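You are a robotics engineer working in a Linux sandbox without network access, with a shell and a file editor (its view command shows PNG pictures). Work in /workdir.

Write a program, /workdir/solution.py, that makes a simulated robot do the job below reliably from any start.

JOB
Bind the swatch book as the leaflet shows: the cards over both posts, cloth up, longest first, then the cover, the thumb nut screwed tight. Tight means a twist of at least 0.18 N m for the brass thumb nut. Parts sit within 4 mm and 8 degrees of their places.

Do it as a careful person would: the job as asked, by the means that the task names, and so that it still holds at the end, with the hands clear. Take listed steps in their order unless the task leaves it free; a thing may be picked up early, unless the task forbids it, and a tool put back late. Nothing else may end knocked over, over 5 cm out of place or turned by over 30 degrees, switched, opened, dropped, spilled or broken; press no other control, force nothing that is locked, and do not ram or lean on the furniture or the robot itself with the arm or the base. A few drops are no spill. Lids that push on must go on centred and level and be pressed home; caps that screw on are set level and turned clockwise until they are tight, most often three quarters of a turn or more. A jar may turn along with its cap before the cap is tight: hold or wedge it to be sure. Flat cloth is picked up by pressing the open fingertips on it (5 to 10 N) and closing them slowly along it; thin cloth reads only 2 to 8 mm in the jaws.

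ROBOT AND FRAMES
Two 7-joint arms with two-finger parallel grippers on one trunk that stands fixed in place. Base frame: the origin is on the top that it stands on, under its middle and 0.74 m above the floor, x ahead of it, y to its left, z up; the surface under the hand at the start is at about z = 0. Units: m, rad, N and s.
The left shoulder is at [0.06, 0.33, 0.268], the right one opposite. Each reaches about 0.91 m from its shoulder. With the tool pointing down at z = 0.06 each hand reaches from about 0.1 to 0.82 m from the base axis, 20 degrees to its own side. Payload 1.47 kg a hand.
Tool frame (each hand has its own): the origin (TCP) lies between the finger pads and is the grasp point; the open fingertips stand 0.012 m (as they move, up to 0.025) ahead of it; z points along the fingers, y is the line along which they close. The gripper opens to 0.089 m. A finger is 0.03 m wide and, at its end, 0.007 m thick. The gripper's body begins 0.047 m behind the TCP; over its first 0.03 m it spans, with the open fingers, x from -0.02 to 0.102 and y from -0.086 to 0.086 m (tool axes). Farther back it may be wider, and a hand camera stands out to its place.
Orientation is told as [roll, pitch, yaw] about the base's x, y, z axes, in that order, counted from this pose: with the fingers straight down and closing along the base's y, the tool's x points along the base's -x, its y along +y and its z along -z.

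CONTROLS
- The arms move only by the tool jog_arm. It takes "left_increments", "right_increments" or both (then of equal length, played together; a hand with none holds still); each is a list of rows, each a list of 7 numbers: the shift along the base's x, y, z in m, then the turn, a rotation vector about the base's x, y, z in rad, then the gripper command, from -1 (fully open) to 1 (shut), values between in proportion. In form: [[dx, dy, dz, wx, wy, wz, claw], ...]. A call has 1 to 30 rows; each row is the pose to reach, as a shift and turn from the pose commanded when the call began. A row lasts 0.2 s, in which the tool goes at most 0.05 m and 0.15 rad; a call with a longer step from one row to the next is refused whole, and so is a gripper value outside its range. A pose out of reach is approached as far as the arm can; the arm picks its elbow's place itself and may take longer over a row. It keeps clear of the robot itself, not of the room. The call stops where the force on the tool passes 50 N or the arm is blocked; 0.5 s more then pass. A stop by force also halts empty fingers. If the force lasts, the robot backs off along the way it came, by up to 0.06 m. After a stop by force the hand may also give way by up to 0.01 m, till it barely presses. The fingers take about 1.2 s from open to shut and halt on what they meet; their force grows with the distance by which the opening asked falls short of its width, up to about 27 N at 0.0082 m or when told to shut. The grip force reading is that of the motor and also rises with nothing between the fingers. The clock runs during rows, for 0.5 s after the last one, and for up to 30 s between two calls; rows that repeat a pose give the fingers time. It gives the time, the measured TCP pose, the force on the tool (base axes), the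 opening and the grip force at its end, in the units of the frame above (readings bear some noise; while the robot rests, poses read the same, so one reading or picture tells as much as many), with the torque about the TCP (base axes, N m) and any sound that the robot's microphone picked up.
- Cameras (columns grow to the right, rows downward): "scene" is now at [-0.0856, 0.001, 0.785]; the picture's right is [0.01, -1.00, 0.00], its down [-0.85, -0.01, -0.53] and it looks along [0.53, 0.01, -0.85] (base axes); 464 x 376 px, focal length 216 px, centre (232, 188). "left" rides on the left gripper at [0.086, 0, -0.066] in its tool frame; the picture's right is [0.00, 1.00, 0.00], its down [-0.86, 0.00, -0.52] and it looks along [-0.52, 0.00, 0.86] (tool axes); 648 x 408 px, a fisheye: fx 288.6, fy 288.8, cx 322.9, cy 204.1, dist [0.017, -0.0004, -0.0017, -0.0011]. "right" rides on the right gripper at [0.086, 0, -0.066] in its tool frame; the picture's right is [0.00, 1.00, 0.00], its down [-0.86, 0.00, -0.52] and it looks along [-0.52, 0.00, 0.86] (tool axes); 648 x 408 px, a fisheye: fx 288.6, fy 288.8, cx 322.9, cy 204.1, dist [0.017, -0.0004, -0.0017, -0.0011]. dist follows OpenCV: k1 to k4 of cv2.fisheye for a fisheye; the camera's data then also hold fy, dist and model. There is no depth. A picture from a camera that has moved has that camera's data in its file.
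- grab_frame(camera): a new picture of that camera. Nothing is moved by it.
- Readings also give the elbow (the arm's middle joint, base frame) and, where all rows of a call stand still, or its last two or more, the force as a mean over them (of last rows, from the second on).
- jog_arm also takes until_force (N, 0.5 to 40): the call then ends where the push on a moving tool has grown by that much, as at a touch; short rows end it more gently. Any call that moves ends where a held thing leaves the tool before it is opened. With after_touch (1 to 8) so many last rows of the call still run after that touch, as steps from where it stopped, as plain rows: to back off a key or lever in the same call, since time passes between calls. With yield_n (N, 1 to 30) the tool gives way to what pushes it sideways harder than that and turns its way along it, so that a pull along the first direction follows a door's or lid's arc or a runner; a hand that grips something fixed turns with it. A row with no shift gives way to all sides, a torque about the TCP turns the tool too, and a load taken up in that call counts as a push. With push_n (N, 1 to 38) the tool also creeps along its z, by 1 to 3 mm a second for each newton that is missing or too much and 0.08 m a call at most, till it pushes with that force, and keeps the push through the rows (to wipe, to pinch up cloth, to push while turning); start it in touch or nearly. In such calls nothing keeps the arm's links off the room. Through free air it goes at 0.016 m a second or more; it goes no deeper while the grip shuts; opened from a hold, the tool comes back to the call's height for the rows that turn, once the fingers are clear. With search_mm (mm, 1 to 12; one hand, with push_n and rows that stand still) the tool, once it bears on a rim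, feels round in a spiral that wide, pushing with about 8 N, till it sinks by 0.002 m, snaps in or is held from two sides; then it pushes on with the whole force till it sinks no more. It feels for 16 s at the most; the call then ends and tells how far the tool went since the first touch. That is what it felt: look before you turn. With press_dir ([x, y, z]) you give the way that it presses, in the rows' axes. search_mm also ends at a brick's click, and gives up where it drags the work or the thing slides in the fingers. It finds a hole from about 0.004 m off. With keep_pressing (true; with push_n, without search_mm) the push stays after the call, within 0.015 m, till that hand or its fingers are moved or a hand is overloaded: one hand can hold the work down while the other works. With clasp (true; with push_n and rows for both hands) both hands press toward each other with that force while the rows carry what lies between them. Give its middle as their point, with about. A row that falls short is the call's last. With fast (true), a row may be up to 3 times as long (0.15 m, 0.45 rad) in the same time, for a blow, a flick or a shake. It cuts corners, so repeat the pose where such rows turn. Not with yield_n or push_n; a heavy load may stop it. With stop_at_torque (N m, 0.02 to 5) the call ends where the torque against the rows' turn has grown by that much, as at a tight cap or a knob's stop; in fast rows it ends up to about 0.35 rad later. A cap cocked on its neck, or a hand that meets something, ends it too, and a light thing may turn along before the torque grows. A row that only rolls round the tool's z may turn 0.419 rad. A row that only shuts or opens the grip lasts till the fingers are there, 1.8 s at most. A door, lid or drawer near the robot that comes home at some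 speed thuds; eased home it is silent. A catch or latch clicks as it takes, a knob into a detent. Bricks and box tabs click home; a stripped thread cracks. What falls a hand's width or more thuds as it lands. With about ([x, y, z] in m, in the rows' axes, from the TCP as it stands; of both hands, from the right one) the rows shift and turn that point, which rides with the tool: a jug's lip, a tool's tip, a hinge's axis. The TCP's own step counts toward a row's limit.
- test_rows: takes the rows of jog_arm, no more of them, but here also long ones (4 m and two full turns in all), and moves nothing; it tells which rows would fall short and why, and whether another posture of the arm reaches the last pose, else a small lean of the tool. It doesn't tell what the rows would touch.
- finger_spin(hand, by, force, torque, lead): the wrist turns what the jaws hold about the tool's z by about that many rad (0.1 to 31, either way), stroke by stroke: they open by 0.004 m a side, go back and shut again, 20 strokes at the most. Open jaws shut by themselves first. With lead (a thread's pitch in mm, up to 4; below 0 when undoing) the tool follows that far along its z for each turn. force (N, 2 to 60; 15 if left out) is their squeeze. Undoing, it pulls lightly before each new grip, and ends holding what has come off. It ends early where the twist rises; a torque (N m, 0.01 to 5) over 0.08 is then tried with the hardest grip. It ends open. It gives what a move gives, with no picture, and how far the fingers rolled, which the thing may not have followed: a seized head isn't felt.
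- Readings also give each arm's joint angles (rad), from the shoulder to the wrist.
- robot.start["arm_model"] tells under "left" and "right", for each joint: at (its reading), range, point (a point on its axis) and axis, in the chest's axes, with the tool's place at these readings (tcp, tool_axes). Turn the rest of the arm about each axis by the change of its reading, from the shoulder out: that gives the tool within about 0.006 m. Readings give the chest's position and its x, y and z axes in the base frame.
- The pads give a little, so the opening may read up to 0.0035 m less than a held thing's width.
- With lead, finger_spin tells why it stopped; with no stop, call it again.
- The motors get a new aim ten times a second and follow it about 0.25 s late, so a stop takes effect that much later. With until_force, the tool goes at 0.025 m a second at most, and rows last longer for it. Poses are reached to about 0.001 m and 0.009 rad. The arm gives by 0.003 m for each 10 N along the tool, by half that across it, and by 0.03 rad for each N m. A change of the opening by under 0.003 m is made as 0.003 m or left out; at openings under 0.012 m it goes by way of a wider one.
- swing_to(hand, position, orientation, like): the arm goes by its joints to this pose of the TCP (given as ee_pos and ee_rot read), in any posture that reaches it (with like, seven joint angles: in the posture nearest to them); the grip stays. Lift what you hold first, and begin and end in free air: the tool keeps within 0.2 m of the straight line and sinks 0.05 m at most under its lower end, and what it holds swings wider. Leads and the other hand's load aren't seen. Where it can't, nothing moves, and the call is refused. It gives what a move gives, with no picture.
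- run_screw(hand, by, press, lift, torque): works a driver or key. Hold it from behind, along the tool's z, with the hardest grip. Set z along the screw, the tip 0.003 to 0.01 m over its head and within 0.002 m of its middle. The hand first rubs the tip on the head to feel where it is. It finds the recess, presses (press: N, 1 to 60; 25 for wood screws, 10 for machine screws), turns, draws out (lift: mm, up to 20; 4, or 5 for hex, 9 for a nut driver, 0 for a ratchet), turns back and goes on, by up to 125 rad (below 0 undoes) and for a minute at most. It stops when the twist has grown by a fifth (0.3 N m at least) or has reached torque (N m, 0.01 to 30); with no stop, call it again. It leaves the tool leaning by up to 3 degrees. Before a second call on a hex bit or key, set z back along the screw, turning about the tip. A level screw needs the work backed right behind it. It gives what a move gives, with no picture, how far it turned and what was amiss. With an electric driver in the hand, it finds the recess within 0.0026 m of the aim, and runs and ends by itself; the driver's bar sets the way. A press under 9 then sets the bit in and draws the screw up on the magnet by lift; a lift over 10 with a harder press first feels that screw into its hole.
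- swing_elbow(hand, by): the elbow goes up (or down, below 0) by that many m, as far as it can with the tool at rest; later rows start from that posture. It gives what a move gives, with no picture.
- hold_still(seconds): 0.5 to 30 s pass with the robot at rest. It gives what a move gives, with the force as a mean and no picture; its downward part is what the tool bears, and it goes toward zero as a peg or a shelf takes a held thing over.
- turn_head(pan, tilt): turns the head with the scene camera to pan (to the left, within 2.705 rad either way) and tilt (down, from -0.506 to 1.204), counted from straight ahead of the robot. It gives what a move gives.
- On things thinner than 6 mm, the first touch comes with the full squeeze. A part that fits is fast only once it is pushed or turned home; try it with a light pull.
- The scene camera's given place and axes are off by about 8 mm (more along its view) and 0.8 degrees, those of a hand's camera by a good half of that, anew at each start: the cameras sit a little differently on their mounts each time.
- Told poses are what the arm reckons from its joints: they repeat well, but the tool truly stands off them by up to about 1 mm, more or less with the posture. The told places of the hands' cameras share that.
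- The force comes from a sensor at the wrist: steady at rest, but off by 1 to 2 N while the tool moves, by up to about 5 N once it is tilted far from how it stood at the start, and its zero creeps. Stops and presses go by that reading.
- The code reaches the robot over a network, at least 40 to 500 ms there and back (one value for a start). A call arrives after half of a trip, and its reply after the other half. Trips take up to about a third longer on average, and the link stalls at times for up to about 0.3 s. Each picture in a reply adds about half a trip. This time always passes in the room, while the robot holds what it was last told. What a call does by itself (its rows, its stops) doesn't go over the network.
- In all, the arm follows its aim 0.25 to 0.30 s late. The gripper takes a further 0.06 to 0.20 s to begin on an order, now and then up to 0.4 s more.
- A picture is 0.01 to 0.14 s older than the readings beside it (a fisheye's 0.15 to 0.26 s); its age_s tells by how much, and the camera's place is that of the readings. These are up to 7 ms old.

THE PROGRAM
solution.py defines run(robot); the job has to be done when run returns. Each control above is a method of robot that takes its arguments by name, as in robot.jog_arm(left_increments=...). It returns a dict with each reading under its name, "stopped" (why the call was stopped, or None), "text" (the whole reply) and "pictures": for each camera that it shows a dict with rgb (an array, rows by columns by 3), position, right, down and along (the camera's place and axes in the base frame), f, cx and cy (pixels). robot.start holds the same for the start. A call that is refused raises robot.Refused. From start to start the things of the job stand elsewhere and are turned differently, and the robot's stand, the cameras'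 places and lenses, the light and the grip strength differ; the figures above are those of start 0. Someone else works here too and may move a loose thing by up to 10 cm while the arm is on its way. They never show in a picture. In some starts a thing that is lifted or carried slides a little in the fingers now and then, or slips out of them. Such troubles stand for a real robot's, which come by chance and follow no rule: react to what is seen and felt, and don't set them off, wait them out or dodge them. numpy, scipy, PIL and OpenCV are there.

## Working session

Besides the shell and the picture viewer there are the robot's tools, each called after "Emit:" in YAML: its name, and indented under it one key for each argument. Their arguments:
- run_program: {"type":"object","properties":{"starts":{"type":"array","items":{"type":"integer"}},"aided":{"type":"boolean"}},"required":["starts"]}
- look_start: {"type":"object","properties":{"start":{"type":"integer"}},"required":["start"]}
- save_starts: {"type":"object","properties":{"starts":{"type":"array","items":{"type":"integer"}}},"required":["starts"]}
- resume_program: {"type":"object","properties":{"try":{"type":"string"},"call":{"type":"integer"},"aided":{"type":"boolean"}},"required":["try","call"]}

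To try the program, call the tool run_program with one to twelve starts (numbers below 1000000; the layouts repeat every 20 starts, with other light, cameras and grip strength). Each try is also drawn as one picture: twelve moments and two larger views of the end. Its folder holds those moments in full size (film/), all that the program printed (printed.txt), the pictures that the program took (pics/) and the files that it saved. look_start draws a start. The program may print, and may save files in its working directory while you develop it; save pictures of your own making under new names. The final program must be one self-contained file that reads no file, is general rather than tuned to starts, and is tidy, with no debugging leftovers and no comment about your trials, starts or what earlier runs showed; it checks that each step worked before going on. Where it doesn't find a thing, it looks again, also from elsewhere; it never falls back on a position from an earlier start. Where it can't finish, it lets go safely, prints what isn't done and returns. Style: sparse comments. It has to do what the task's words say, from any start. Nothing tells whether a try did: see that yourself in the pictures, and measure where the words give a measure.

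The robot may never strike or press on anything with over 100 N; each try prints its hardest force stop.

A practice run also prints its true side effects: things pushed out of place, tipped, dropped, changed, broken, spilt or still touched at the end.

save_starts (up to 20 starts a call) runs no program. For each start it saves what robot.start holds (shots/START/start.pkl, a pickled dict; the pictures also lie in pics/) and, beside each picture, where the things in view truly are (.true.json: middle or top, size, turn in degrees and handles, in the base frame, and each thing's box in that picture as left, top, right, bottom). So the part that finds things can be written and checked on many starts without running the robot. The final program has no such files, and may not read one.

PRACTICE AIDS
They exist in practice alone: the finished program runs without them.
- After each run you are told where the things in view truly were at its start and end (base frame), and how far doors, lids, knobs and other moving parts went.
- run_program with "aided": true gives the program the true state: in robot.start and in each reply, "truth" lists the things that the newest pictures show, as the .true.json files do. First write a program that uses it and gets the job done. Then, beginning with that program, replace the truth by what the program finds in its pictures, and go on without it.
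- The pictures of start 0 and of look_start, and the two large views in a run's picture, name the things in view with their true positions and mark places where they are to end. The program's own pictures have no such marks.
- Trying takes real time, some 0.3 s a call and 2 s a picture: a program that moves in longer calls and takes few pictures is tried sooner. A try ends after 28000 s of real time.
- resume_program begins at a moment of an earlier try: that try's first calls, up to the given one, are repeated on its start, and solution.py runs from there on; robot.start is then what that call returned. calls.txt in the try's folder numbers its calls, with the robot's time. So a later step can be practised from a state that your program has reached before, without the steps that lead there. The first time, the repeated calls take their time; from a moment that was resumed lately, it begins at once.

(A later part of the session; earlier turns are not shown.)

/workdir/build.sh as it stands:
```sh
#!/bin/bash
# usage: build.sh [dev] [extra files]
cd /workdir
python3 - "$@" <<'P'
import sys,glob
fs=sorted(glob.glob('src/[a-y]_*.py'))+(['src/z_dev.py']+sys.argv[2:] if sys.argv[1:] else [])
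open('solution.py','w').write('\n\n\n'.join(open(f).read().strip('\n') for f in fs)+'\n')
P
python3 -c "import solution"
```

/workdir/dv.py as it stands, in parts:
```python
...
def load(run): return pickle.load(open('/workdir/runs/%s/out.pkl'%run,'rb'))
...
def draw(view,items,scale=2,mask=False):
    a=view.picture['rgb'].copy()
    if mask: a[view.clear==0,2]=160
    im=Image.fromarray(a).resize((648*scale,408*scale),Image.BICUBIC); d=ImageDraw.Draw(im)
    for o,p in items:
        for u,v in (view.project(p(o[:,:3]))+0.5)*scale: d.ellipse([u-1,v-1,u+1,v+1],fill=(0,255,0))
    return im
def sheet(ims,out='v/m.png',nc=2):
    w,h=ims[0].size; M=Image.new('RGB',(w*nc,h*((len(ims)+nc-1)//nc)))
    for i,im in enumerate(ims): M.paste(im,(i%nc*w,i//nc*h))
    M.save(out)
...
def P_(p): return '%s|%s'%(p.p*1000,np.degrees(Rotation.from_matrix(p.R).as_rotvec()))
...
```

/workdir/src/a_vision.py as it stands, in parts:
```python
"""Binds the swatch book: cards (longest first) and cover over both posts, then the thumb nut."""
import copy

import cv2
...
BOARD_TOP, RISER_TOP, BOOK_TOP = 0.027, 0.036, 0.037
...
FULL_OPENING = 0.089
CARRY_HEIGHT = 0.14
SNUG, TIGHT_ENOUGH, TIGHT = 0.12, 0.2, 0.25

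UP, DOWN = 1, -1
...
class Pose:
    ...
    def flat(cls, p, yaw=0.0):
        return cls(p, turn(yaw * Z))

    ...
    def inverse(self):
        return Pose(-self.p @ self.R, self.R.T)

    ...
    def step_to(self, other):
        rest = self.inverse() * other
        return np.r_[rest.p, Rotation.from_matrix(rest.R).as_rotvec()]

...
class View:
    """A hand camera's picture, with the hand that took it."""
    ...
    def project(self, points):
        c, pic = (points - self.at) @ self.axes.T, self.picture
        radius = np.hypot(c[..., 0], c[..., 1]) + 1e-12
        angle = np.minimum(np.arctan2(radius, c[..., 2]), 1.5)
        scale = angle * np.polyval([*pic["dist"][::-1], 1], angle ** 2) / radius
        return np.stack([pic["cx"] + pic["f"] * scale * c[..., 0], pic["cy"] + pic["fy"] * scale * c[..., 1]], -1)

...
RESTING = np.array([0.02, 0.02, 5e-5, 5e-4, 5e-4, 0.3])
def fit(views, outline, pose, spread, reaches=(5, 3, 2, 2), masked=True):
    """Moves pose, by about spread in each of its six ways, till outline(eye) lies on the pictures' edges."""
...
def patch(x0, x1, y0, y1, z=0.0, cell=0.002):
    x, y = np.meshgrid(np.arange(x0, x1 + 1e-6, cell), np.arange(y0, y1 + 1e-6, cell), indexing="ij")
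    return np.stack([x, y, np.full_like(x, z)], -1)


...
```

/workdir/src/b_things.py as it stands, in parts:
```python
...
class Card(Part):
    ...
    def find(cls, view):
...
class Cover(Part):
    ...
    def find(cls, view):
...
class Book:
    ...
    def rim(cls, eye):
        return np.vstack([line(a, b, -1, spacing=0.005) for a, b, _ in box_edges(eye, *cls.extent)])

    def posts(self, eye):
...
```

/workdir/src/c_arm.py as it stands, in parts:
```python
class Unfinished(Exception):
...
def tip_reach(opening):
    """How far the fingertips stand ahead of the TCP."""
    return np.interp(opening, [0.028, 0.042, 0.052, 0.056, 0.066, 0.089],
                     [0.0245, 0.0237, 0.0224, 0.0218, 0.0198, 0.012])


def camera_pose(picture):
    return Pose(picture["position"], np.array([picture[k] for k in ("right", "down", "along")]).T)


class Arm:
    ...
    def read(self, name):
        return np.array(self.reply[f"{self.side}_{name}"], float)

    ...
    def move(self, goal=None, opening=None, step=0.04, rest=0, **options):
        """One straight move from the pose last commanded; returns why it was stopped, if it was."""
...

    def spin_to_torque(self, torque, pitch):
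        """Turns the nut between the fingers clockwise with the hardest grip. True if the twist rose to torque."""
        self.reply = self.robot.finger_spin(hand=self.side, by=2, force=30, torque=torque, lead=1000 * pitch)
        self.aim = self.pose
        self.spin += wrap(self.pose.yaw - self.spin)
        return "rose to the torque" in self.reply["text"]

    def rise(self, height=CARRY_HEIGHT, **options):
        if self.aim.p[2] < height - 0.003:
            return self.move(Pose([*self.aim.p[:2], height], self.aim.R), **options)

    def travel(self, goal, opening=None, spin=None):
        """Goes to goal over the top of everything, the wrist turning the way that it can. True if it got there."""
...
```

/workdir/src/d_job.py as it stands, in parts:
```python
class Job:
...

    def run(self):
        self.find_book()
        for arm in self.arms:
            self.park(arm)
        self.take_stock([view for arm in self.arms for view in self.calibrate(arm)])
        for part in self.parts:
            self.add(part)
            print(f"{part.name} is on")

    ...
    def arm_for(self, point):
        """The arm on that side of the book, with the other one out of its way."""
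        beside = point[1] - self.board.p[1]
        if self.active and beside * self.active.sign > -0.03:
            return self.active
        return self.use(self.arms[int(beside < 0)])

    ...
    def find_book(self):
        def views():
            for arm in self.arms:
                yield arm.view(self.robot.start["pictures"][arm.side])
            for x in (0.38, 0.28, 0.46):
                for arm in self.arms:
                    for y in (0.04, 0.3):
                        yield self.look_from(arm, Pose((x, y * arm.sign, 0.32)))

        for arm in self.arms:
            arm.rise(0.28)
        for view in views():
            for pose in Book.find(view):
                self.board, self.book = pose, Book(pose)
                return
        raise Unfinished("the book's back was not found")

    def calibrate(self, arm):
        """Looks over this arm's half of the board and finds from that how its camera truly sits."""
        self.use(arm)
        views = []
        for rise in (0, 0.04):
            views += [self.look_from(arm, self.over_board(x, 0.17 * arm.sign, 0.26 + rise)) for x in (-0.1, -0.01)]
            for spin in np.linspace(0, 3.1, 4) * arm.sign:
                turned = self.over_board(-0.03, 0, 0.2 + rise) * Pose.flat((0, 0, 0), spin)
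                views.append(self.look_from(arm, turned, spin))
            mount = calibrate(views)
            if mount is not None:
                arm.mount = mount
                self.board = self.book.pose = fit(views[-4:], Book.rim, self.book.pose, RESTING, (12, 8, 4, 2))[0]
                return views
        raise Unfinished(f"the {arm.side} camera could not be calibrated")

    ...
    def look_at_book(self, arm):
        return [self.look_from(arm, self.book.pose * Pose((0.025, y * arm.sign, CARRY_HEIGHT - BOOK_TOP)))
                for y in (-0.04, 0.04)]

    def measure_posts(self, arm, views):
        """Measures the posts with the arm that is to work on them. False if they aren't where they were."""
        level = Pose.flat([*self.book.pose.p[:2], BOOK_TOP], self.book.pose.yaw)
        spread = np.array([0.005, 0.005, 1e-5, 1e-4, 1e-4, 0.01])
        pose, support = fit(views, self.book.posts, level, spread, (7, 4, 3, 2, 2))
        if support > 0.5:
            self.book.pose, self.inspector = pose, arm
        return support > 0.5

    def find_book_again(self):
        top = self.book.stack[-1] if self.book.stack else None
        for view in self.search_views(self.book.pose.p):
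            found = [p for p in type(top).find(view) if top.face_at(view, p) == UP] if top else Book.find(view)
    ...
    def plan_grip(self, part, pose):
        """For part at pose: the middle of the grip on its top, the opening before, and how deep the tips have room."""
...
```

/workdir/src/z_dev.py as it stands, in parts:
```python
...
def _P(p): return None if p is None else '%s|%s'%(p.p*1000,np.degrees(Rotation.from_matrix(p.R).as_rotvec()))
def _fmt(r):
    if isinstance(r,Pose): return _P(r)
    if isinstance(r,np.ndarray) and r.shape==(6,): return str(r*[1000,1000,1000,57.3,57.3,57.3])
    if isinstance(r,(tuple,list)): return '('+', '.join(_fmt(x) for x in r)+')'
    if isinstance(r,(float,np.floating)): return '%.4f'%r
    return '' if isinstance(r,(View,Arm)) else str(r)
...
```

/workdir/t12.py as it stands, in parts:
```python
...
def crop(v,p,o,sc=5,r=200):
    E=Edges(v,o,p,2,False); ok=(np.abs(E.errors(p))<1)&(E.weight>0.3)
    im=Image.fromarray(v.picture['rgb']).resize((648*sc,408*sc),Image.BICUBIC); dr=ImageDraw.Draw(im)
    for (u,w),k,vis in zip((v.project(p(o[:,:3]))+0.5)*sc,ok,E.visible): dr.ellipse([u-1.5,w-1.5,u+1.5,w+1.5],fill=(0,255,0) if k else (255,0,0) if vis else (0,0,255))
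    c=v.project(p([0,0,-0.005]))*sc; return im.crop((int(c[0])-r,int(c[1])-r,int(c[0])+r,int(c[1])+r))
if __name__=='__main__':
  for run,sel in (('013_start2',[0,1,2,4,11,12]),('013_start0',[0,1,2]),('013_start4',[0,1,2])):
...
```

```bash
cd /workdir && cat runs/025_start39/pics/005_left.json; echo; cat > t30.py <<'P'
from dv import *
import json,os
def pics(run):
    out=[]
    for f in sorted(glob.glob(f'runs/{run}/pics/*.png')):
        if 'scene' in f: continue
        j=json.load(open(f[:-4]+'.json')); j['rgb']=np.array(Image.open(f).convert('RGB')); j['file']=os.path.basename(f)
        out.append(j)
    return out
def mk(j,mount=np.zeros(6),op=0.089): return View(j,camera_pose(j)*TOLD.inverse(),op,mount)
if __name__=='__main__':
  ims=[]
  for run in sys.argv[1:]:
    P=pics(run)[:24]
    for j in P[:2]: print(j['file'],[P_(p) for p in Book.find(mk(j))])
    vl=[mk(j) for j in P[2:8]]; vr=[mk(j) for j in P[8:14]]
    book=next(p for j in P[:2] for p in Book.find(mk(j)))
    for vs in (vl,vr):
        m=calibrate(vs); book,s=fit(vs[-4:],Book.rim,book,RESTING,(12,8,4,2)); print(m*[1e3,1e3,1e3,57.3,57.3,57.3],P_(book),s)
        if vs is vl: ml=m
    v=[mk(j,ml) for j in P[14:16]]; B=Book(book)
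    level=Pose.flat([*book.p[:2],BOOK_TOP],book.yaw)
    p,s=fit(v,B.posts,level,np.array([0.005,0.005,1e-5,1e-4,1e-4,0.01]),(7,4,3,2,2)); print([j['file'] for j in P[14:16]],P_(p),s,[P_(x.hand) for x in v])
    pickle.dump((ml,m,book.p,book.R),open(f'v/{run}.pkl','wb'))
    for x in v:
        im=draw(x,[(B.posts(level.inverse()(x.at)),level),(Book.rim(Z),level)],3); u=x.project(level.p)*3
        ims.append(im.crop((u[0]-300,u[1]-350,u[0]+300,u[1]+250)))
  sheet(ims)
P
python3 t30.py 025_start34 025_start39
```

```text
{"position": [0.2205, 0.2212, 0.3194], "right": [-0.0002, 1.0, -0.0003], "down": [0.8574, 0.0002, 0.5147], "along": [0.5147, -0.0001, -0.8574], "f": 288.6, "cx": 322.9, "cy": 204.1, "fy": 288.8, "dist": [0.017, -0.0004, -0.0017, -0.0011], "model": "fisheye", "age_s": 0.256}
000_left.png ['[393.34  75.38  37.  ]|[0.   0.   0.28]']
000_right.png []
[-0.81 -1.68 15.17 -0.26 -0.2  -0.12] [392.62  72.73  37.  ]|[0.   0.   0.26] 0.24261845265200677
[ 1.27 -5.13 -4.2   0.05  0.06  0.01] [390.34  72.93  37.  ]|[ 0.   -0.   -0.66] 0.2547130424177395
['041_left.png', '043_left.png'] [389.69  74.38  37.  ]|[-0.   -0.   -0.64] 0.3257125700397455 ['[426.15  27.55 140.39]|[ 0.04 -0.19 -3.57]', '[431.05 107.77 139.97]|[ 0.05 -0.18 -3.57]']
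000_left.png ['[405.11  52.69  37.  ]|[0.   0.   0.61]']
000_right.png ['[388.2   35.22  37.  ]|[ 0.    0.   -0.11]']
[ -1.49   1.28 -18.31   0.32   0.49  -0.03] [403.27  47.35  37.  ]|[0.   0.   3.74] 0.2671482184472335
[ 0.88 -0.82  0.42  0.31 -0.21 -0.24] [402.18  40.54  36.99]|[-0.   -0.    0.13] 0.6470968715809975
['041_left.png', '043_left.png'] [400.48  40.31  37.  ]|[-0.   -0.    0.04] 0.34960394207492806 ['[430.95   0.34 133.32]|[-0.05  0.05 -0.13]', '[430.64  80.33 134.03]|[-0.03  0.05 -0.16]']
```

View /workdir/v/m.png

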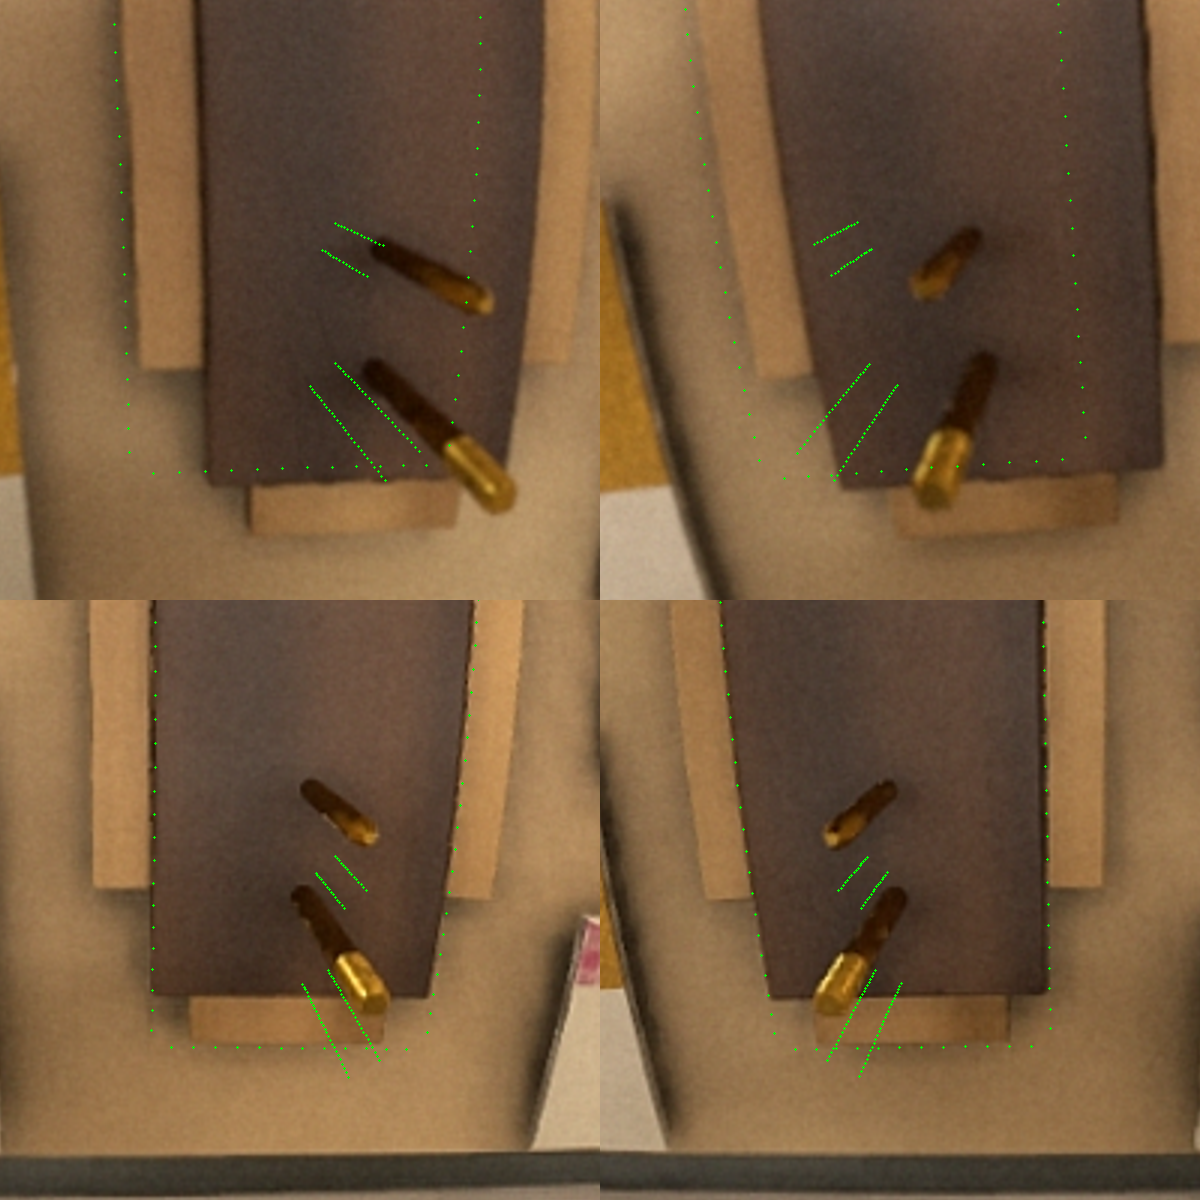

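```bash
cd /workdir && grep -h "## calibrate" runs/01[2-9]*/log.txt runs/020*/log.txt | sed 's/.*) \[/[/' | cut -c1-120; cat > t31.py <<'P'
from t30 import *
for run in sys.argv[1:]:
    P=pics(run)[:20]; ml,mr,bp,bR=pickle.load(open(f'v/{run}.pkl','rb'))
    for j in P[2:20]:
        v=mk(j,ml if 'left' in j['file'] else mr)
        print(j['file'],P_(v.hand),'book',[P_(p) for p in Book.find(v)],'cards',[(p.p*1000).round(1).tolist() for p in Card.find(v)][:3])
P
python3 t31.py 025_start34 025_start39
```

```text
[-2.38 -2.59 11.07  0.41  0.05  0.16][439.79  -9.86  37.  ]|[-0.   -0.    0.32] (best 1.00 of 284)
[ 2.25  0.83 -2.58  0.32 -0.16  0.12][440.16 -10.5   36.99]|[-0.   -0.   -0.19] (best 1.00 of 295)
[ 0.73  4.01 -1.3   0.32 -0.61 -0.01][439.99  39.47  37.  ]|[ 0.    0.   -0.02] (best 1.00 of 316)
[-2.26 -1.66  0.74 -0.17 -0.09 -0.24][440.62  39.33  36.99]|[ 0.   -0.   -0.25] (best 1.00 of 297)
[-4.06  2.3  15.24  0.41  0.31  0.1 ][438.39 -61.01  36.99]|[ 0.   -0.    0.02] (best 1.00 of 302)
[-4.01  0.57  2.19  0.52  0.36 -0.  ][439.91 -59.04  36.99]|[ 0.   -0.   -0.28] (best 1.00 of 274)
[-1.05  2.03 -6.2  -0.08 -0.03 -0.08][439.88 -10.61  37.  ]|[ 0.   -0.   -0.09] (best 1.00 of 314)
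[ 2.79 -3.37  0.69  0.24  0.08 -0.46][440.94 -10.58  37.  ]|[-0.  -0.  -0.3] (best 1.00 of 273)
[ 3.83 -2.36  2.53  0.15 -0.11 -0.31][440.54 -10.64  37.  ]|[ 0.   -0.    0.12] (best 1.00 of 365)
[-3.71  4.74 -0.63  0.17  0.03 -0.12][441.71  -9.47  37.  ]|[-0.   -0.   -0.13] (best 1.00 of 273)
[ 0.29  3.99  0.94 -0.33 -0.45 -0.06][440.54  -9.91  37.  ]|[ 0.   -0.   -0.03] (best 1.00 of 348)
[-2.94 -1.36 15.27  0.33  0.13 -0.01][439.93  -9.84  36.99]|[-0.   -0.   -0.25] (best 1.00 of 254)
[3.59 0.67 6.77 0.22 0.19 0.17][441.21 -11.26  36.99]|[ 0.   -0.    0.13] (best 1.00 of 295)
[ 0.37  0.35 -1.28 -0.05 -0.05  0.27][441.07  -9.47  36.98]|[-0.   -0.01 -0.14] (best 1.00 of 288)
[ 4.41  1.03  0.57 -0.09 -0.15  0.19][440.02  -9.99  37.  ]|[ 0.   -0.    0.04] (best 1.00 of 362)
[ 1.11  2.81  4.31 -0.17 -0.14  0.02][440.29 -10.27  36.99]|[ 0.   -0.   -0.03] (best 1.00 of 284)
[ 4.56  1.02  0.69 -0.09 -0.09  0.08][440.13 -10.07  37.  ]|[ 0.   -0.   -0.09] (best 1.00 of 378)
[ 1.16  2.83  4.33 -0.2  -0.09 -0.07][440.2  -10.14  37.  ]|[-0.  -0.  -0.1] (best 1.00 of 278)
[ 4.65  0.94  0.69 -0.1  -0.11  0.13][439.99 -10.26  37.  ]|[ 0.   -0.   -0.04] (best 1.00 of 370)
[ 1.14  2.62  4.29 -0.18 -0.13 -0.01][440.26 -10.07  36.99]|[ 0.   -0.   -0.03] (best 1.00 of 266)
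[ 4.49  0.6   5.13  0.09 -0.08 -0.62][439.63  39.31  37.  ]|[ 0.   -0.    0.09] (best 1.00 of 327)
[ 0.58  6.33  3.36 -0.01  0.2  -0.28][441.28  39.99  37.  ]|[-0.   -0.   -0.21] (best 1.00 of 270)
[-0.91  0.25  9.54  0.09  0.13  0.15][439.78  39.38  37.  ]|[ 0.   -0.    0.01] (best 1.00 of 324)
[-2.61 -0.1   0.62  0.24 -0.12 -0.03][441.09  39.3   36.99]|[ 0.   -0.   -0.12] (best 1.00 of 275)
[-1.45  0.83 -4.75  0.2   0.1   0.33][440.86 -10.24  36.99]|[ 0.  -0.   0.1] (best 1.00 of 295)
[-2.92  1.69  6.15 -0.08  0.32 -0.22][441.11  -7.83  36.98]|[-0.   -0.01 -0.48] (best 1.00 of 251)
[-0.1   2.75 -2.03 -0.18  0.39 -0.35][440.91 -10.56  36.99]|[ 0.   -0.    0.09] (best 1.00 of 313)
[ 1.94  2.66  1.6  -0.26 -0.16 -0.08][440.67  -8.44  36.99]|[-0.   -0.   -0.05] (best 1.00 of 277)
[-2.44  3.97  6.38 -0.12 -0.52 -0.05][440.46 -10.93  36.99]|[ 0.   -0.    0.12] (best 1.00 of 337)
[1.42 4.03 0.28 0.23 0.23 0.19][441.24  -9.19  36.99]|[-0.   -0.01 -0.13] (best 1.00 of 293)
[-3.31  1.04  6.32 -0.54 -0.37  0.12][439.99 -10.77  36.99]|[ 0.   -0.    0.21] (best 1.00 of 308)
[ 4.64 -1.28  2.57 -0.06  0.02 -0.12][440.43 -10.89  36.98]|[-0.   -0.01 -0.21] (best 1.00 of 275)
[-3.33  0.83  6.35 -0.53 -0.37  0.11][439.95 -10.9   36.99]|[ 0.   -0.    0.18] (best 1.00 of 306)
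[ 4.88 -1.45  2.57 -0.06  0.05 -0.18][440.49 -10.98  36.98]|[-0.   -0.01 -0.34] (best 1.00 of 265)
007_left.png [292.52 244.34 259.73]|[ 0.01 -0.02 -0.05] book ['[392.89  90.1   37.  ]|[0.   0.   0.39]'] cards [[268.2, 352.0, 40.0], [279.9, -5.6, 40.9], [312.2, 267.5, 40.1]]
009_left.png [382.94 245.69 259.87]|[-0.02 -0.04 -0.06] book ['[393.35  89.95  37.  ]|[0.   0.   0.41]'] cards [[280.6, -4.0, 42.8], [312.7, 267.9, 40.9], [345.8, 183.3, 40.1]]
012_left.png [363.33  74.94 200.22]|[ 0.01 -0.02 -0.05] book ['[392.4   87.88  37.  ]|[0.   0.   0.05]'] cards [[280.7, -6.3, 41.1], [312.9, 267.0, 40.0], [346.0, 183.0, 39.5]]
014_left.png [363.28  75.21 200.19]|[-0.04  0.07  1.89] book ['[392.31  87.99  37.  ]|[ 0.    0.   -0.01]'] cards [[280.5, -6.2, 41.0], [312.8, 267.2, 40.2], [345.9, 183.0, 39.5]]
016_left.png [363.16  75.18 200.17]|[-0.04  0.08  1.87] book ['[392.2   88.01  37.  ]|[0.   0.   0.05]'] cards [[280.6, -6.2, 41.0], [312.7, 267.3, 40.0], [345.8, 182.8, 39.8]]
019_left.png [363.17  75.18 200.17]|[-0.04  0.08  1.87] book ['[392.3   88.06  37.  ]|[0.   0.   0.03]'] cards [[280.5, -6.2, 41.2], [312.7, 267.1, 40.2], [345.9, 183.0, 39.5]]
023_right.png [305.05 -98.34 260.67]|[ 0.05 -0.05 -0.06] book ['[390.16  89.2   37.  ]|[ 0.   0.  -0.1]'] cards [[276.3, -3.9, 39.6], [342.4, 187.5, 38.0], [438.1, -88.7, 39.2]]
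025_right.png [395.74 -97.87 260.37]|[ 0.04 -0.04 -0.08] book ['[390.11  89.22  37.  ]|[ 0.    0.   -0.17]'] cards [[342.2, 185.2, 40.4], [436.3, 180.8, 44.5], [437.5, -4.7, 41.6]]
028_right.png [373.85  72.13 200.16]|[ 0.05 -0.04 -0.08] book ['[389.23  90.79  37.  ]|[ 0.    0.   -0.08]'] cards [[276.4, -3.8, 38.9], [309.3, 270.9, 39.9], [342.5, 186.4, 38.9]]
030_right.png [373.63  72.05 200.29]|[ -0.01   0.08 -59.18] book ['[390.03  91.54  37.  ]|[ 0.    0.   -0.03]'] cards [[276.2, -4.1, 39.6], [436.6, -84.9, 43.2], [438.5, 185.7, 39.2]]
033_right.png [374.13  71.93 200.99]|[  -0.1     0.17 -118.29] book ['[390.95  91.44  37.  ]|[ 0.    0.   -0.01]'] cards [[276.4, -3.7, 40.2], [309.7, 269.7, 41.0], [342.3, 185.4, 40.3]]
035_right.png [373.88  72.41 200.32]|[  -0.24    0.37 -177.91] book ['[391.4   90.68  37.  ]|[0.   0.   0.08]'] cards [[276.6, -3.7, 40.2], [342.2, 185.6, 40.2], [437.9, -3.9, 39.9]]
041_left.png [426.15  27.55 140.39]|[ 0.04 -0.19 -3.57] book [] cards [[346.5, 182.5, 40.1], [442.7, 183.2, 38.6], [442.8, -91.4, 40.2]]
043_left.png [431.05 107.77 139.97]|[ 0.05 -0.18 -3.57] book [] cards [[442.7, 182.9, 38.8], [442.1, 267.2, 39.5], [442.4, 353.1, 38.8]]
045_left.png [393.55  69.17 239.77]|[ 0.08 -0.05 -0.08] book ['[404.44  87.86  37.  ]|[0.  0.  0.1]'] cards [[312.6, 265.7, 41.8], [439.9, 264.8, 42.4], [441.5, -6.5, 39.8]]
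048_left.png [441.47  45.47 140.49]|[ 0.07 -0.06 -0.08] book [] cards [[346.6, 182.8, 40.1], [442.5, 182.8, 39.5], [442.9, -90.9, 40.3]]
050_left.png [441.45 125.49 140.08]|[ 0.09 -0.05 -0.08] book [] cards [[442.6, 267.5, 39.7], [442.3, 351.1, 40.4], [443.1, -5.9, 40.3]]
052_left.png [350.72 181.09 140.13]|[ 0.09 -0.02 -0.07] book ['[395.02  90.16  37.  ]|[0.   0.   0.35]'] cards [[269.3, 352.7, 39.7], [281.2, -6.1, 40.4], [444.1, 183.5, 37.1]]
005_left.png [306.85 221.2  253.21]|[-0.01  0.13  0.01] book ['[390.31  41.47  37.  ]|[0.   0.   0.07]'] cards [[264.2, 304.7, 39.4], [275.8, -54.7, 40.1], [308.2, 219.9, 40.4]]
007_left.png [397.26 222.67 254.21]|[-0.02  0.12 -0.  ] book ['[389.56  41.17  37.  ]|[0.   0.   0.15]'] cards [[276.1, -55.6, 39.5], [308.6, 219.7, 40.6], [341.6, 134.9, 40.7]]
010_left.png [378.98  51.59 193.84]|[-0.02  0.11  0.  ] book ['[389.1   39.87  37.  ]|[0.   0.   0.08]'] cards [[276.2, -55.3, 39.6], [308.6, 220.0, 39.5], [437.8, -54.7, 40.1]]
012_left.png [377.06  55.15 194.14]|[ 0.    0.13 58.97] book ['[389.78  39.36  37.  ]|[ 0.    0.   -0.01]'] cards [[341.6, 134.8, 40.4], [438.0, -54.6, 39.4], [437.1, 218.2, 41.7]]
015_left.png [373.54  55.12 193.94]|[  0.07   0.06 118.19] book ['[390.16  39.28  37.  ]|[0.   0.   0.06]'] cards [[276.0, -55.0, 40.3], [309.2, 219.1, 40.7], [342.2, 134.1, 41.0]]
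017_left.png [371.66  52.16 194.25]|[  0.15   0.06 177.61] book ['[390.81  40.09  37.  ]|[ 0.  0. -0.]'] cards [[266.4, 301.7, 42.4], [308.9, 219.7, 40.8], [342.2, 134.6, 41.4]]
023_right.png [ 314.66 -128.78  260.25]|[-0.02  0.03 -0.04] book ['[389.83  36.77  37.  ]|[ 0.    0.   -0.23]'] cards [[277.1, -55.4, 38.6], [342.8, 133.3, 39.1], [436.6, -140.3, 41.2]]
025_right.png [ 405.17 -123.19  260.06]|[ 0.    0.03 -0.06] book ['[390.48  37.5   37.  ]|[ 0.    0.   -0.05]'] cards [[343.1, 132.2, 40.7], [438.4, -139.9, 39.6], [438.0, -56.0, 41.1]]
027_right.png [373.96  45.42 200.04]|[-0.    0.04 -0.06] book ['[397.1   39.61  37.  ]|[ 0.    0.   -0.13]'] cards [[277.1, -54.3, 39.4], [310.0, 218.6, 39.5], [342.9, 134.5, 38.6]]
030_right.png [373.48  45.59 200.11]|[ -0.12  -0.03 -59.18] book ['[390.24  40.88  37.  ]|[0.   0.   0.03]'] cards [[277.1, -54.0, 40.2], [342.7, 134.2, 39.1], [436.5, -134.8, 42.8]]
032_right.png [373.9   45.2  200.09]|[  -0.24   -0.05 -118.62] book ['[391.12  40.53  37.  ]|[ 0.    0.   -0.06]'] cards [[310.8, 217.4, 41.5], [342.7, 133.9, 40.0], [438.1, 134.0, 38.2]]
035_right.png [373.2   45.   200.56]|[  -0.37    0.03 -177.67] book ['[391.44  39.8   37.  ]|[0.   0.   0.05]'] cards [[311.1, 216.9, 42.0], [342.4, 134.2, 40.1], [437.6, -138.1, 40.2]]
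041_left.png [430.95   0.34 133.32]|[-0.05  0.05 -0.13] book [] cards [[341.7, 135.3, 39.2], [437.7, 135.1, 39.4], [437.4, 219.6, 39.8]]
043_left.png [430.64  80.33 134.03]|[-0.03  0.05 -0.16] book [] cards [[341.8, 135.1, 39.7], [437.9, 135.1, 39.7], [437.2, 219.5, 40.7]]
045_left.png [395.94  39.96 233.72]|[-0.04  0.05 -0.13] book ['[400.64  39.81  37.  ]|[0. 0. 0.]'] cards [[341.7, 135.3, 38.9], [437.2, 305.0, 39.8], [437.8, -139.1, 40.6]]
047_left.png [429.54  -0.74 133.92]|[-0.02  0.05 -0.14] book [] cards [[341.9, 135.2, 39.6], [438.1, 135.4, 39.4], [437.3, 219.1, 40.6]]
050_left.png [429.41  79.67 133.78]|[-0.05  0.08 -0.11] book [] cards [[341.8, 134.9, 39.9], [438.5, -140.3, 39.1], [438.1, -54.7, 40.0]]
052_left.png [339.92 134.11 133.99]|[-0.02  0.07 -0.11] book [] cards [[264.6, 305.4, 39.4], [276.1, -55.8, 38.9], [438.8, -141.3, 38.3]]
```

```bash
cd /workdir && python3 - <<'P'
import pickle,json,glob,numpy as np
np.set_printoptions(precision=2,suppress=True,linewidth=200)
for s in range(20):
    d=pickle.load(open(f'shots/{s}/start.pkl','rb'))
    b=None
    for f in glob.glob(f'shots/{s}/**/*true.json',recursive=True):
        t=json.load(open(f)); t=t if isinstance(t,list) else next(v for v in t.values() if isinstance(v,list))
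        for x in t:
            if 'board' in x['name']: b=x['centre']
    print(s,b,np.array(d['left_joint angles']),np.array(d['right_joint angles']),np.array(d['left_ee_pos']),np.array(d['right_ee_pos']))
d=pickle.load(open('shots/0/start.pkl','rb'))
print(d.keys()); print(json.dumps(d['arm_model'],default=str)[:2500])
P
grep -n "swing_to\|swing_elbow\|test_rows" src_v1/*.py src/*.py | head
```

```text
0 [0.38, 0.04, 0.018] [ 1.19 -0.59 -0.71  2.24 -0.38  1.38 -2.5 ] [ 0.78 -0.26 -0.12  1.97 -0.03  1.44 -2.47] [0.4  0.23 0.29] [ 0.38 -0.09  0.35]
1 [0.38, -0.01, 0.018] [ 0.68 -0.33 -0.27  2.15 -0.09  1.3  -2.7 ] [ 1.04 -0.48 -0.39  2.15 -0.18  1.44 -2.43] [0.42 0.19 0.3 ] [ 0.36 -0.15  0.33]
2 [0.38, -0.01, 0.018] [ 1.07 -0.48 -0.41  2.13 -0.18  1.46 -2.42] [ 1.4  -0.56 -0.84  2.19 -0.41  1.36 -2.42] [0.36 0.15 0.34] [ 0.42 -0.2   0.29]
3 [0.38, -0.01, 0.018] [ 1.07 -0.47 -0.41  2.09 -0.18  1.49 -2.42] [ 1.36 -0.63 -0.8   2.17 -0.44  1.46 -2.42] [0.36 0.15 0.35] [ 0.41 -0.22  0.31]
4 [0.38, -0.01, 0.018] [ 1.06 -0.37 -0.39  2.13 -0.14  1.36 -2.41] [ 1.42 -0.5  -0.87  2.19 -0.39  1.31 -2.43] [0.37 0.12 0.32] [ 0.42 -0.19  0.27]
5 [0.38, -0.01, 0.018] [ 1.06 -0.46 -0.39  2.02 -0.17  1.54 -2.43] [ 1.37 -0.6  -0.84  2.23 -0.45  1.36 -2.41] [0.36 0.15 0.37] [ 0.41 -0.21  0.28]
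6 [0.38, 0.04, 0.018] [ 0.65 -0.39 -0.29  2.28 -0.12  1.24 -2.72] [ 1.01 -0.41 -0.35  2.02 -0.14  1.52 -2.44] [0.41 0.22 0.27] [ 0.37 -0.14  0.37]
7 [0.38, -0.01, 0.018] [ 0.69 -0.23 -0.24  2.17 -0.06  1.2  -2.67] [ 1.42 -0.5  -0.85  2.15 -0.38  1.36 -2.43] [0.43 0.16 0.27] [ 0.42 -0.19  0.29]
8 [0.38, 0.04, 0.018] [ 1.07 -0.57 -0.41  2.14 -0.22  1.54 -2.42] [ 1.   -0.38 -0.35  2.19 -0.13  1.32 -2.44] [0.35 0.18 0.36] [ 0.37 -0.12  0.3 ]
9 [0.38, -0.01, 0.018] [ 1.06 -0.49 -0.4   2.05 -0.18  1.54 -2.43] [ 1.07 -0.63 -0.44  2.23 -0.25  1.5  -2.41] [0.36 0.16 0.37] [ 0.34 -0.19  0.34]
10 [0.38, -0.06, 0.018] [ 0.7  -0.21 -0.02  2.02 -0.    1.33 -2.46] [ 1.37 -0.6  -0.85  2.26 -0.45  1.34 -2.41] [0.39 0.07 0.31] [ 0.41 -0.21  0.27]
11 [0.38, -0.01, 0.018] [ 1.07 -0.49 -0.41  2.11 -0.19  1.48 -2.42] [ 1.07 -0.61 -0.42  2.17 -0.24  1.54 -2.42] [0.36 0.15 0.35] [ 0.34 -0.19  0.35]
12 [0.38, -0.01, 0.018] [ 1.06 -0.39 -0.39  2.14 -0.15  1.36 -2.41] [ 1.46 -0.34 -0.89  2.11 -0.28  1.26 -2.46] [0.37 0.12 0.31] [ 0.44 -0.15  0.28]
13 [0.38, 0.04, 0.018] [ 1.46 -0.62 -0.88  2.2  -0.47  1.39 -2.37] [ 0.84 -0.29 -0.18  2.12 -0.05  1.3  -2.46] [0.41 0.21 0.29] [ 0.38 -0.1   0.3 ]
14 [0.33, 0.09, 0.018] [-0.67 -0.27 -0.3   2.17 -0.09  1.24  2.21] [ 0.52 -0.1  -0.01  2.03  0.    1.21 -2.63] [0.27 0.67 0.28] [ 0.45 -0.11  0.27]
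15 [0.38, -0.01, 0.018] [ 0.88 -0.33 -0.22  2.09 -0.07  1.37 -2.46] [ 1.45 -0.38 -0.89  2.13 -0.3   1.27 -2.45] [0.38 0.11 0.32] [ 0.43 -0.16  0.28]
16 [0.38, -0.01, 0.018] [ 1.07 -0.51 -0.41  2.11 -0.2   1.5  -2.42] [ 1.37 -0.61 -0.8   2.15 -0.43  1.45 -2.42] [0.36 0.16 0.35] [ 0.41 -0.22  0.31]
17 [0.38, -0.01, 0.018] [ 0.7  -0.18 -0.22  2.1  -0.04  1.22 -2.65] [ 1.34 -0.66 -0.79  2.2  -0.46  1.45 -2.41] [0.44 0.14 0.27] [ 0.4  -0.23  0.3 ]
18 [0.38, -0.01, 0.018] [ 1.08 -0.56 -0.43  2.19 -0.22  1.48 -2.41] [ 1.42 -0.56 -0.84  2.15 -0.41  1.4  -2.41] [0.35 0.17 0.34] [ 0.42 -0.2   0.3 ]
19 [0.33, 0.04, 0.018] [ 1.45 -0.64 -0.88  2.21 -0.48  1.4  -2.37] [ 0.27  0.03  0.22  1.86 -0.01  1.25 -2.65] [0.41 0.21 0.28] [ 0.49 -0.1   0.28]
dict_keys(['stopped', 'text', 'time_s', 'left_ee_pos', 'left_ee_rot', 'left_force', 'left_wrist_torque', 'left_opening', 'left_finger_force', 'left_joint angles', 'left_elbow', 'right_ee_pos', 'right_ee_rot', 'right_force', 'right_wrist_torque', 'right_opening', 'right_finger_force', 'right_joint angles', 'right_elbow', 'chest position', 'chest axes', 'head pan, tilt', 'pictures', 'arm_model'])
{"left": {"at": [1.19398, -0.58608, -0.71262, 2.23873, -0.37647, 1.38317, -2.49669], "range": [[-3.05433, 3.05433], [-2.02458, 2.05949], [-3.05433, 3.05433], [-0.05236, 3.15905], [-3.05433, 3.05433], [-1.65806, 3.10669], [-3.05433, 3.05433]], "point": [[0.06, 0.33, 0.0], [0.06, 0.33, 0.0], [0.0004, 0.4807, 0.2441], [0.0445, 0.4625, 0.2661], [0.3414, 0.2752, 0.2727], [0.3414, 0.2752, 0.2727], [0.4021, 0.2296, 0.1756]], "axis": [[0.0, 0.0, -1.0], [0.9299, 0.3679, 0.0], [0.2035, -0.5143, -0.8332], [0.5032, 0.7849, -0.3616], [-0.7854, 0.5899, 0.1875], [0.6005, 0.7997, -0.0005], [0.0011, -0.0002, 1.0]], "slides": [false, false, false, false, false, false,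 false], "tcp": [0.4019, 0.2296, 0.0258], "tool_axes": [[-1.0, -0.0008, 0.0011], [-0.0008, 1.0, 0.0002], [-0.0011, 0.0002, -1.0]]}, "right": {"at": [0.78435, -0.26372, -0.12217, 1.96454, -0.03211, 1.43885, -2.47121], "range": [[-3.05433, 3.05433], [-2.02458, 2.05949], [-3.05433, 3.05433], [-0.05236, 3.15905], [-3.05433, 3.05433], [-1.65806, 3.10669], [-3.05433, 3.05433]], "point": [[0.06, -0.33, 0.0], [0.06, -0.33, 0.0], [0.0059, -0.3839, 0.2829], [0.0461, -0.3529, 0.2965], [0.3216, -0.1375, 0.3282], [0.3216, -0.1375, 0.3282], [0.3811, -0.0903, 0.2312]], "axis": [[0.0, 0.0, 1.0], [-0.7064, 0.7079, 0.0], [-0.1845, -0.1841, 0.9654], [-0.6178, 0.7857, 0.0318], [0.7766, 0.6161, -0.1316], [-0.6215, 0.7835, 0.0], [0.0, 0.0, -1.0]], "slides": [false, false, false, false, false, false, false], "tcp": [0.3812, -0.0903, 0.0814], "tool_axes": [[-1.0, -0.0003, 0.0], [-0.0003, 1.0, 0.0], [0.0, 0.0, -1.0]]}}
```

Emit:
save_starts:
  starts: [34,39,54,74]

```text
shots/34: start.pkl, pics/000_scene.true.json, pics/000_right.true.json, pics/000_left.true.json
shots/39: start.pkl, pics/000_scene.true.json, pics/000_right.true.json, pics/000_left.true.json
shots/54: start.pkl, pics/000_scene.true.json, pics/000_right.true.json, pics/000_left.true.json
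shots/74: start.pkl, pics/000_scene.true.json, pics/000_right.true.json, pics/000_left.true.json
```

```bash
cd /workdir && grep -h "## measure_posts" runs/01[2-9]*/log.txt runs/020*/log.txt | grep -o "sup [0-9.]*" | sort | awk '{print substr($2,1,3)}' | uniq -c | tr '\n' ' '; echo
python3 - <<'P'
s=open('src/a_vision.py').read()
s=s.replace("CARRY_HEIGHT = 0.14\n","CARRY_HEIGHT = 0.14\nWORK_POSTURE = [1.07, -0.5, -0.41, 2.12, -0.19, 1.48, -2.42]\n")
open('src/a_vision.py','w').write(s)

s=open('src/c_arm.py').read()
s=s.replace('''    def spin_to_torque(self''','''    def unwind(self):
        """Swings an arm whose joints stand far from the working posture into it, so that the wrist has room."""
        for y, z in ((0.2, 0.33), (0.27, 0.33), (0.15, 0.4)):
            if np.abs(self.read("joint angles") - WORK_POSTURE).max() > 1.5:
                with contextlib.suppress(self.robot.Refused):
                    self.reply = self.robot.swing_to(hand=self.side, position=[0.36, y * self.sign, z],
                                                     orientation=[0, 0, 0], like=WORK_POSTURE)
                self.aim, self.spin = self.pose, self.pose.yaw

    def spin_to_torque(self''')
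open('src/c_arm.py','w').write(s)
s=open('src/a_vision.py').read()
s=s.replace("import copy\n","import contextlib\nimport copy\n")
open('src/a_vision.py','w').write(s)

s=open('src/d_job.py').read()
s=s.replace('''    def run(self):
        self.find_book()
''','''    def run(self):
        for arm in self.arms:
            arm.rise(0.28)
            arm.unwind()
        self.find_book()
''')
s=s.replace('''        for arm in self.arms:
            arm.rise(0.28)
        for view in views():''','''        for view in views():''')
s=s.replace('''            if mount is not None:
                arm.mount = mount
                self.board = self.book.pose = fit(views[-4:], Book.rim, self.book.pose, RESTING, (12, 8, 4, 2))[0]
                return views
''','''            if mount is None:
                continue
            guesses = [self.book.pose] + [pose for view in views for pose in Book.find(view)]
            pose, support = max((fit(views[-4:], Book.rim, guess, RESTING) for guess in guesses), key=lambda f: f[1])
            if support > 0.5:
                arm.mount = mount
                self.board = self.book.pose = pose
                return views
''')
s=s.replace('''        pose, support = fit(views, self.book.posts, level, spread, (7, 4, 3, 2, 2))
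        if support > 0.5:
''','''        pose, support = fit(views, self.book.posts, level, spread, (7, 4, 3, 2, 2))
        if support < 0.6:
            for shift in patch(-0.016, 0.016, -0.008, 0.008, cell=0.004).reshape(-1, 3):
                other = fit(views, self.book.posts, level * Pose(shift), spread)
                if other[1] > max(support, 0.75):
                    pose, support = other
        if support > 0.5:
''')
open('src/d_job.py','w').write(s)
P
./build.sh; cat > t32.py <<'P'
from t30 import *
import time
for run in sys.argv[1:]:
    P=pics(run)[:16]
    book=next((p for j in P[:2] for p in Book.find(mk(j))),None)
    if book is None: print(run,'no first book'); continue
    first=book; out=[]; ms=[]
    for vs in ([mk(j) for j in P[2:8]],[mk(j) for j in P[8:14]]):
        m=calibrate(vs); ms.append(m); t=time.time()
        g=[book]+[p for v in vs for p in Book.find(v)]
        F=[fit(vs[-4:],Book.rim,x,RESTING) for x in g]; book,s=max(F,key=lambda f:f[1])
        out.append('m%.0f %s %s %.1fs'%(m[2]*1e3,(book.p[:2]*1e3).round(1),np.array([f[1] for f in F]),time.time()-t))
    print(run,(first.p[:2]*1e3).round(0),*out)
    v=[mk(j,ms[0]) for j in P[14:16]]
    class J(Job):
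        def __init__(s,p): s.book=Book(p); s.inspector=None
    for d in((0,0),(0.012,0),(-0.01,0.006),(0.005,-0.009)):
        j=J(book*Pose((*d,0))); t=time.time(); ok=j.measure_posts(None,v); print('   ',d,ok,(j.book.pose.p[:2]*1e3).round(1),'%.1fs'%(time.time()-t),end='')
    print()
P
(python3 t32.py 025_start34 025_start35 025_start36 025_start37 025_start38 021_start32 > v/a.txt &  python3 t32.py 025_start39 025_start44 025_start45 025_start46 025_start47 021_start33 > v/b.txt; wait); cat v/a.txt v/b.txt
```

```text
      2 0.1       3 0.2       3 0.6      23 0.7     131 0.8      44 0.9       7 1.0 
025_start34 [393.  75.] m15 [392.6  87.9] [0.27 0.86 0.87 0.87 0.86 0.86 0.86] 2.3s m-4 [390.4  91.3] [0.87 0.87 0.87 0.86 0.87 0.86 0.87] 1.8s
    (0, 0) True [395.   88.1] 2.0s    (0.012, 0) True [395.   88.1] 1.6s    (-0.01, 0.006) False [380.4  97.3] 1.1s    (0.005, -0.009) True [395.   88.1] 1.2s
025_start35 [444. -17.] m4 [440.8 -10.7] [0.28 0.76 0.76 0.76 0.75 0.75 0.76] 2.0s m-1 [441.   -9.3] [0.69 0.69 0.69 0.69 0.69 0.69] 1.5s
    (0, 0) True [441.1  -9.8] 0.1s    (0.012, 0) True [441.1  -9.8] 1.8s    (-0.01, 0.006) False [431.   -3.3] 1.8s    (0.005, -0.009) True [441.1  -9.8] 1.7s
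025_start36 [441. -10.] m5 [439.9 -10.8] [0.84 0.84 0.85 0.85 0.84 0.84 0.85] 1.2s m-3 [441.3 -10.3] [0.78 0.78 0.78 0.78 0.78 0.79 0.78] 0.9s
    (0, 0) True [440.1 -10. ] 0.0s    (0.012, 0) True [440.1 -10. ] 0.9s    (-0.01, 0.006) True [440. -10.] 0.9s    (0.005, -0.009) True [440.1 -10. ] 1.0s
025_start37 [443.  -4.] m-4 [441.4  -9.9] [0.75 0.77 0.77 0.77 0.76 0.77 0.77] 0.9s m9 [440.7  -9.7] [0.81 0.8  0.8  0.8  0.8  0.8  0.8 ] 1.1s
    (0, 0) True [440.6 -10. ] 0.0s    (0.012, 0) True [440.6 -10. ] 1.2s    (-0.01, 0.006) False [430.7  -3.7] 1.2s    (0.005, -0.009) True [440.6 -10. ] 1.1s
025_start38 [441.  -6.] m5 [440.5 -10.4] [0.76 0.76 0.76 0.76 0.76 0.76 0.76] 1.1s m-11 [440.1  -7.4] [0.6  0.57 0.59 0.59 0.59 0.58 0.59] 0.9s
    (0, 0) True [440.9  -9.8] 0.0s    (0.012, 0) False [452.1  -7.5] 1.0s    (-0.01, 0.006) True [440.9  -9.7] 1.2s    (0.005, -0.009) True [440.9  -9.8] 1.1s
021_start32 [438. -15.] m5 [441.1 -10.3] [0.79 0.79 0.79 0.8  0.79 0.79 0.79] 1.0s m-2 [440.7  -9.7] [0.84 0.84 0.84 0.84 0.84 0.84 0.84] 1.0s
    (0, 0) True [441.3  -9.2] 0.0s    (0.012, 0) False [452.7  -9.7] 1.0s    (-0.01, 0.006) False [430.7  -3.7] 1.0s    (0.005, -0.009) False [445.7 -18.7] 0.9s
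025_start39 [405.  53.] m-18 [390.   39.6] [0.15 0.87 0.87 0.87 0.87 0.88 0.87] 2.0s m0 [391.1  40.5] [0.79 0.79 0.79 0.65 0.79 0.79 0.79] 1.4s
    (0, 0) True [390.   40.2] 0.1s    (0.012, 0) True [390.   40.2] 1.6s    (-0.01, 0.006) True [389.9  40.2] 1.2s    (0.005, -0.009) True [390.   40.2] 1.1s
025_start44 [438. -13.] m5 [439.9 -10.2] [0.78 0.78 0.79 0.78 0.79 0.79 0.78] 2.0s m2 [441.1 -10.9] [0.84 0.83 0.83 0.83 0.83 0.83 0.83] 1.6s
    (0, 0) True [440.2  -9.6] 0.1s    (0.012, 0) True [440.2  -9.6] 1.9s    (-0.01, 0.006) True [440.2  -9.6] 1.9s    (0.005, -0.009) False [446.1 -20. ] 2.2s
025_start45 [445.  -8.] m-10 [439.3 -10.9] [0.62 0.77 0.81 0.81 0.8  0.8  0.77] 1.4s m9 [440.6 -10.8] [0.82 0.82 0.83 0.82 0.82 0.82 0.82] 1.0s
    (0, 0) True [440.   -9.8] 0.0s    (0.012, 0) True [440.   -9.8] 1.2s    (-0.01, 0.006) True [440.   -9.8] 1.1s    (0.005, -0.009) False [445.6 -19.8] 1.0s
025_start46 [439.  43.] m0 [440.6  39.1] [0.74 0.74 0.74 0.75 0.75 0.75 0.74] 1.0s m12 [440.7  40.9] [0.78 0.78 0.78 0.78 0.78 0.78 0.78] 1.2s
    (0, 0) True [440.5  39.5] 0.0s    (0.012, 0) True [440.5  39.5] 1.2s    (-0.01, 0.006) True [440.5  39.5] 1.2s    (0.005, -0.009) True [440.5  39.5] 1.0s
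025_start47 [439. -11.] m1 [440.4 -10.1] [0.85 0.85 0.85 0.84 0.85 0.85 0.3  0.85] 1.2s m-2 [440.2  -9.8] [0.79 0.78 0.78 0.78 0.78 0.78 0.78] 1.2s
    (0, 0) True [440.4 -10. ] 0.0s    (0.012, 0) True [440.4 -10. ] 1.0s    (-0.01, 0.006) False [430.3  -3.8] 1.1s    (0.005, -0.009) True [440.4 -10. ] 1.1s
021_start33 [440.  41.] m-0 [440.6  39.6] [0.79 0.79 0.79 0.79 0.79 0.79 0.32 0.79] 1.1s m-4 [441.7  39.8] [0.84 0.83 0.84 0.83 0.83 0.83 0.83] 1.0s
    (0, 0) True [441.   40.2] 0.0s    (0.012, 0) True [440.9  40.2] 1.0s    (-0.01, 0.006) False [431.7  45.8] 1.0s    (0.005, -0.009) False [446.6  30.7] 1.2s
```

```bash
cd /workdir && python3 - <<'P'
s=open('src/d_job.py').read()
s=s.replace("other[1] > max(support, 0.75)","other[1] > max(support, 0.62)")
s=s.replace('''            if support > 0.5:
                arm.mount = mount''','''            if support > 0.4:
                arm.mount = mount''')
open('src/d_job.py','w').write(s)
P
cat > x5.py <<'P'
def _add(s,part):
    if part is s.parts[0]:
        for a in s.arms: print(a.side,_fmt(a.mount),a.read('joint angles'),a.spin)
        order=sorted(s.parts,key=lambda p:(-p.pose.p[1]))
        for p in order:
            arm=s.arm_for(p.pose.p)
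            if s.inspector is not arm: print('posts',arm.side,s.measure_posts(arm,s.look_at_book(arm)),_P(s.book.pose),'%.2f'%_ST['sup'],arm.read('joint angles'))
            top,opening,_=s.plan_grip(p,p.pose)
            ok=arm.travel(Pose.flat([*top.p[:2],CARRY_HEIGHT],top.yaw),opening)
            goal=top*Pose((tip_reach(p.width)+0.008)*Z); st=arm.move(goal,rest=2)
            print(p.name,ok,st,_fmt(arm.pose.step_to(goal)),arm.read('joint angles'))
            arm.rise()
        for spin in (0.1,-2.9,0.1):
            goal=s.book.pose*Pose.flat(0.09*Z,spin); print('spin',arm.travel(goal,0.042,spin),arm.read('joint angles'))
        raise Unfinished('test over')
Job.add=_add
P
./build.sh dev x5.py
```

```text
(no output)
```

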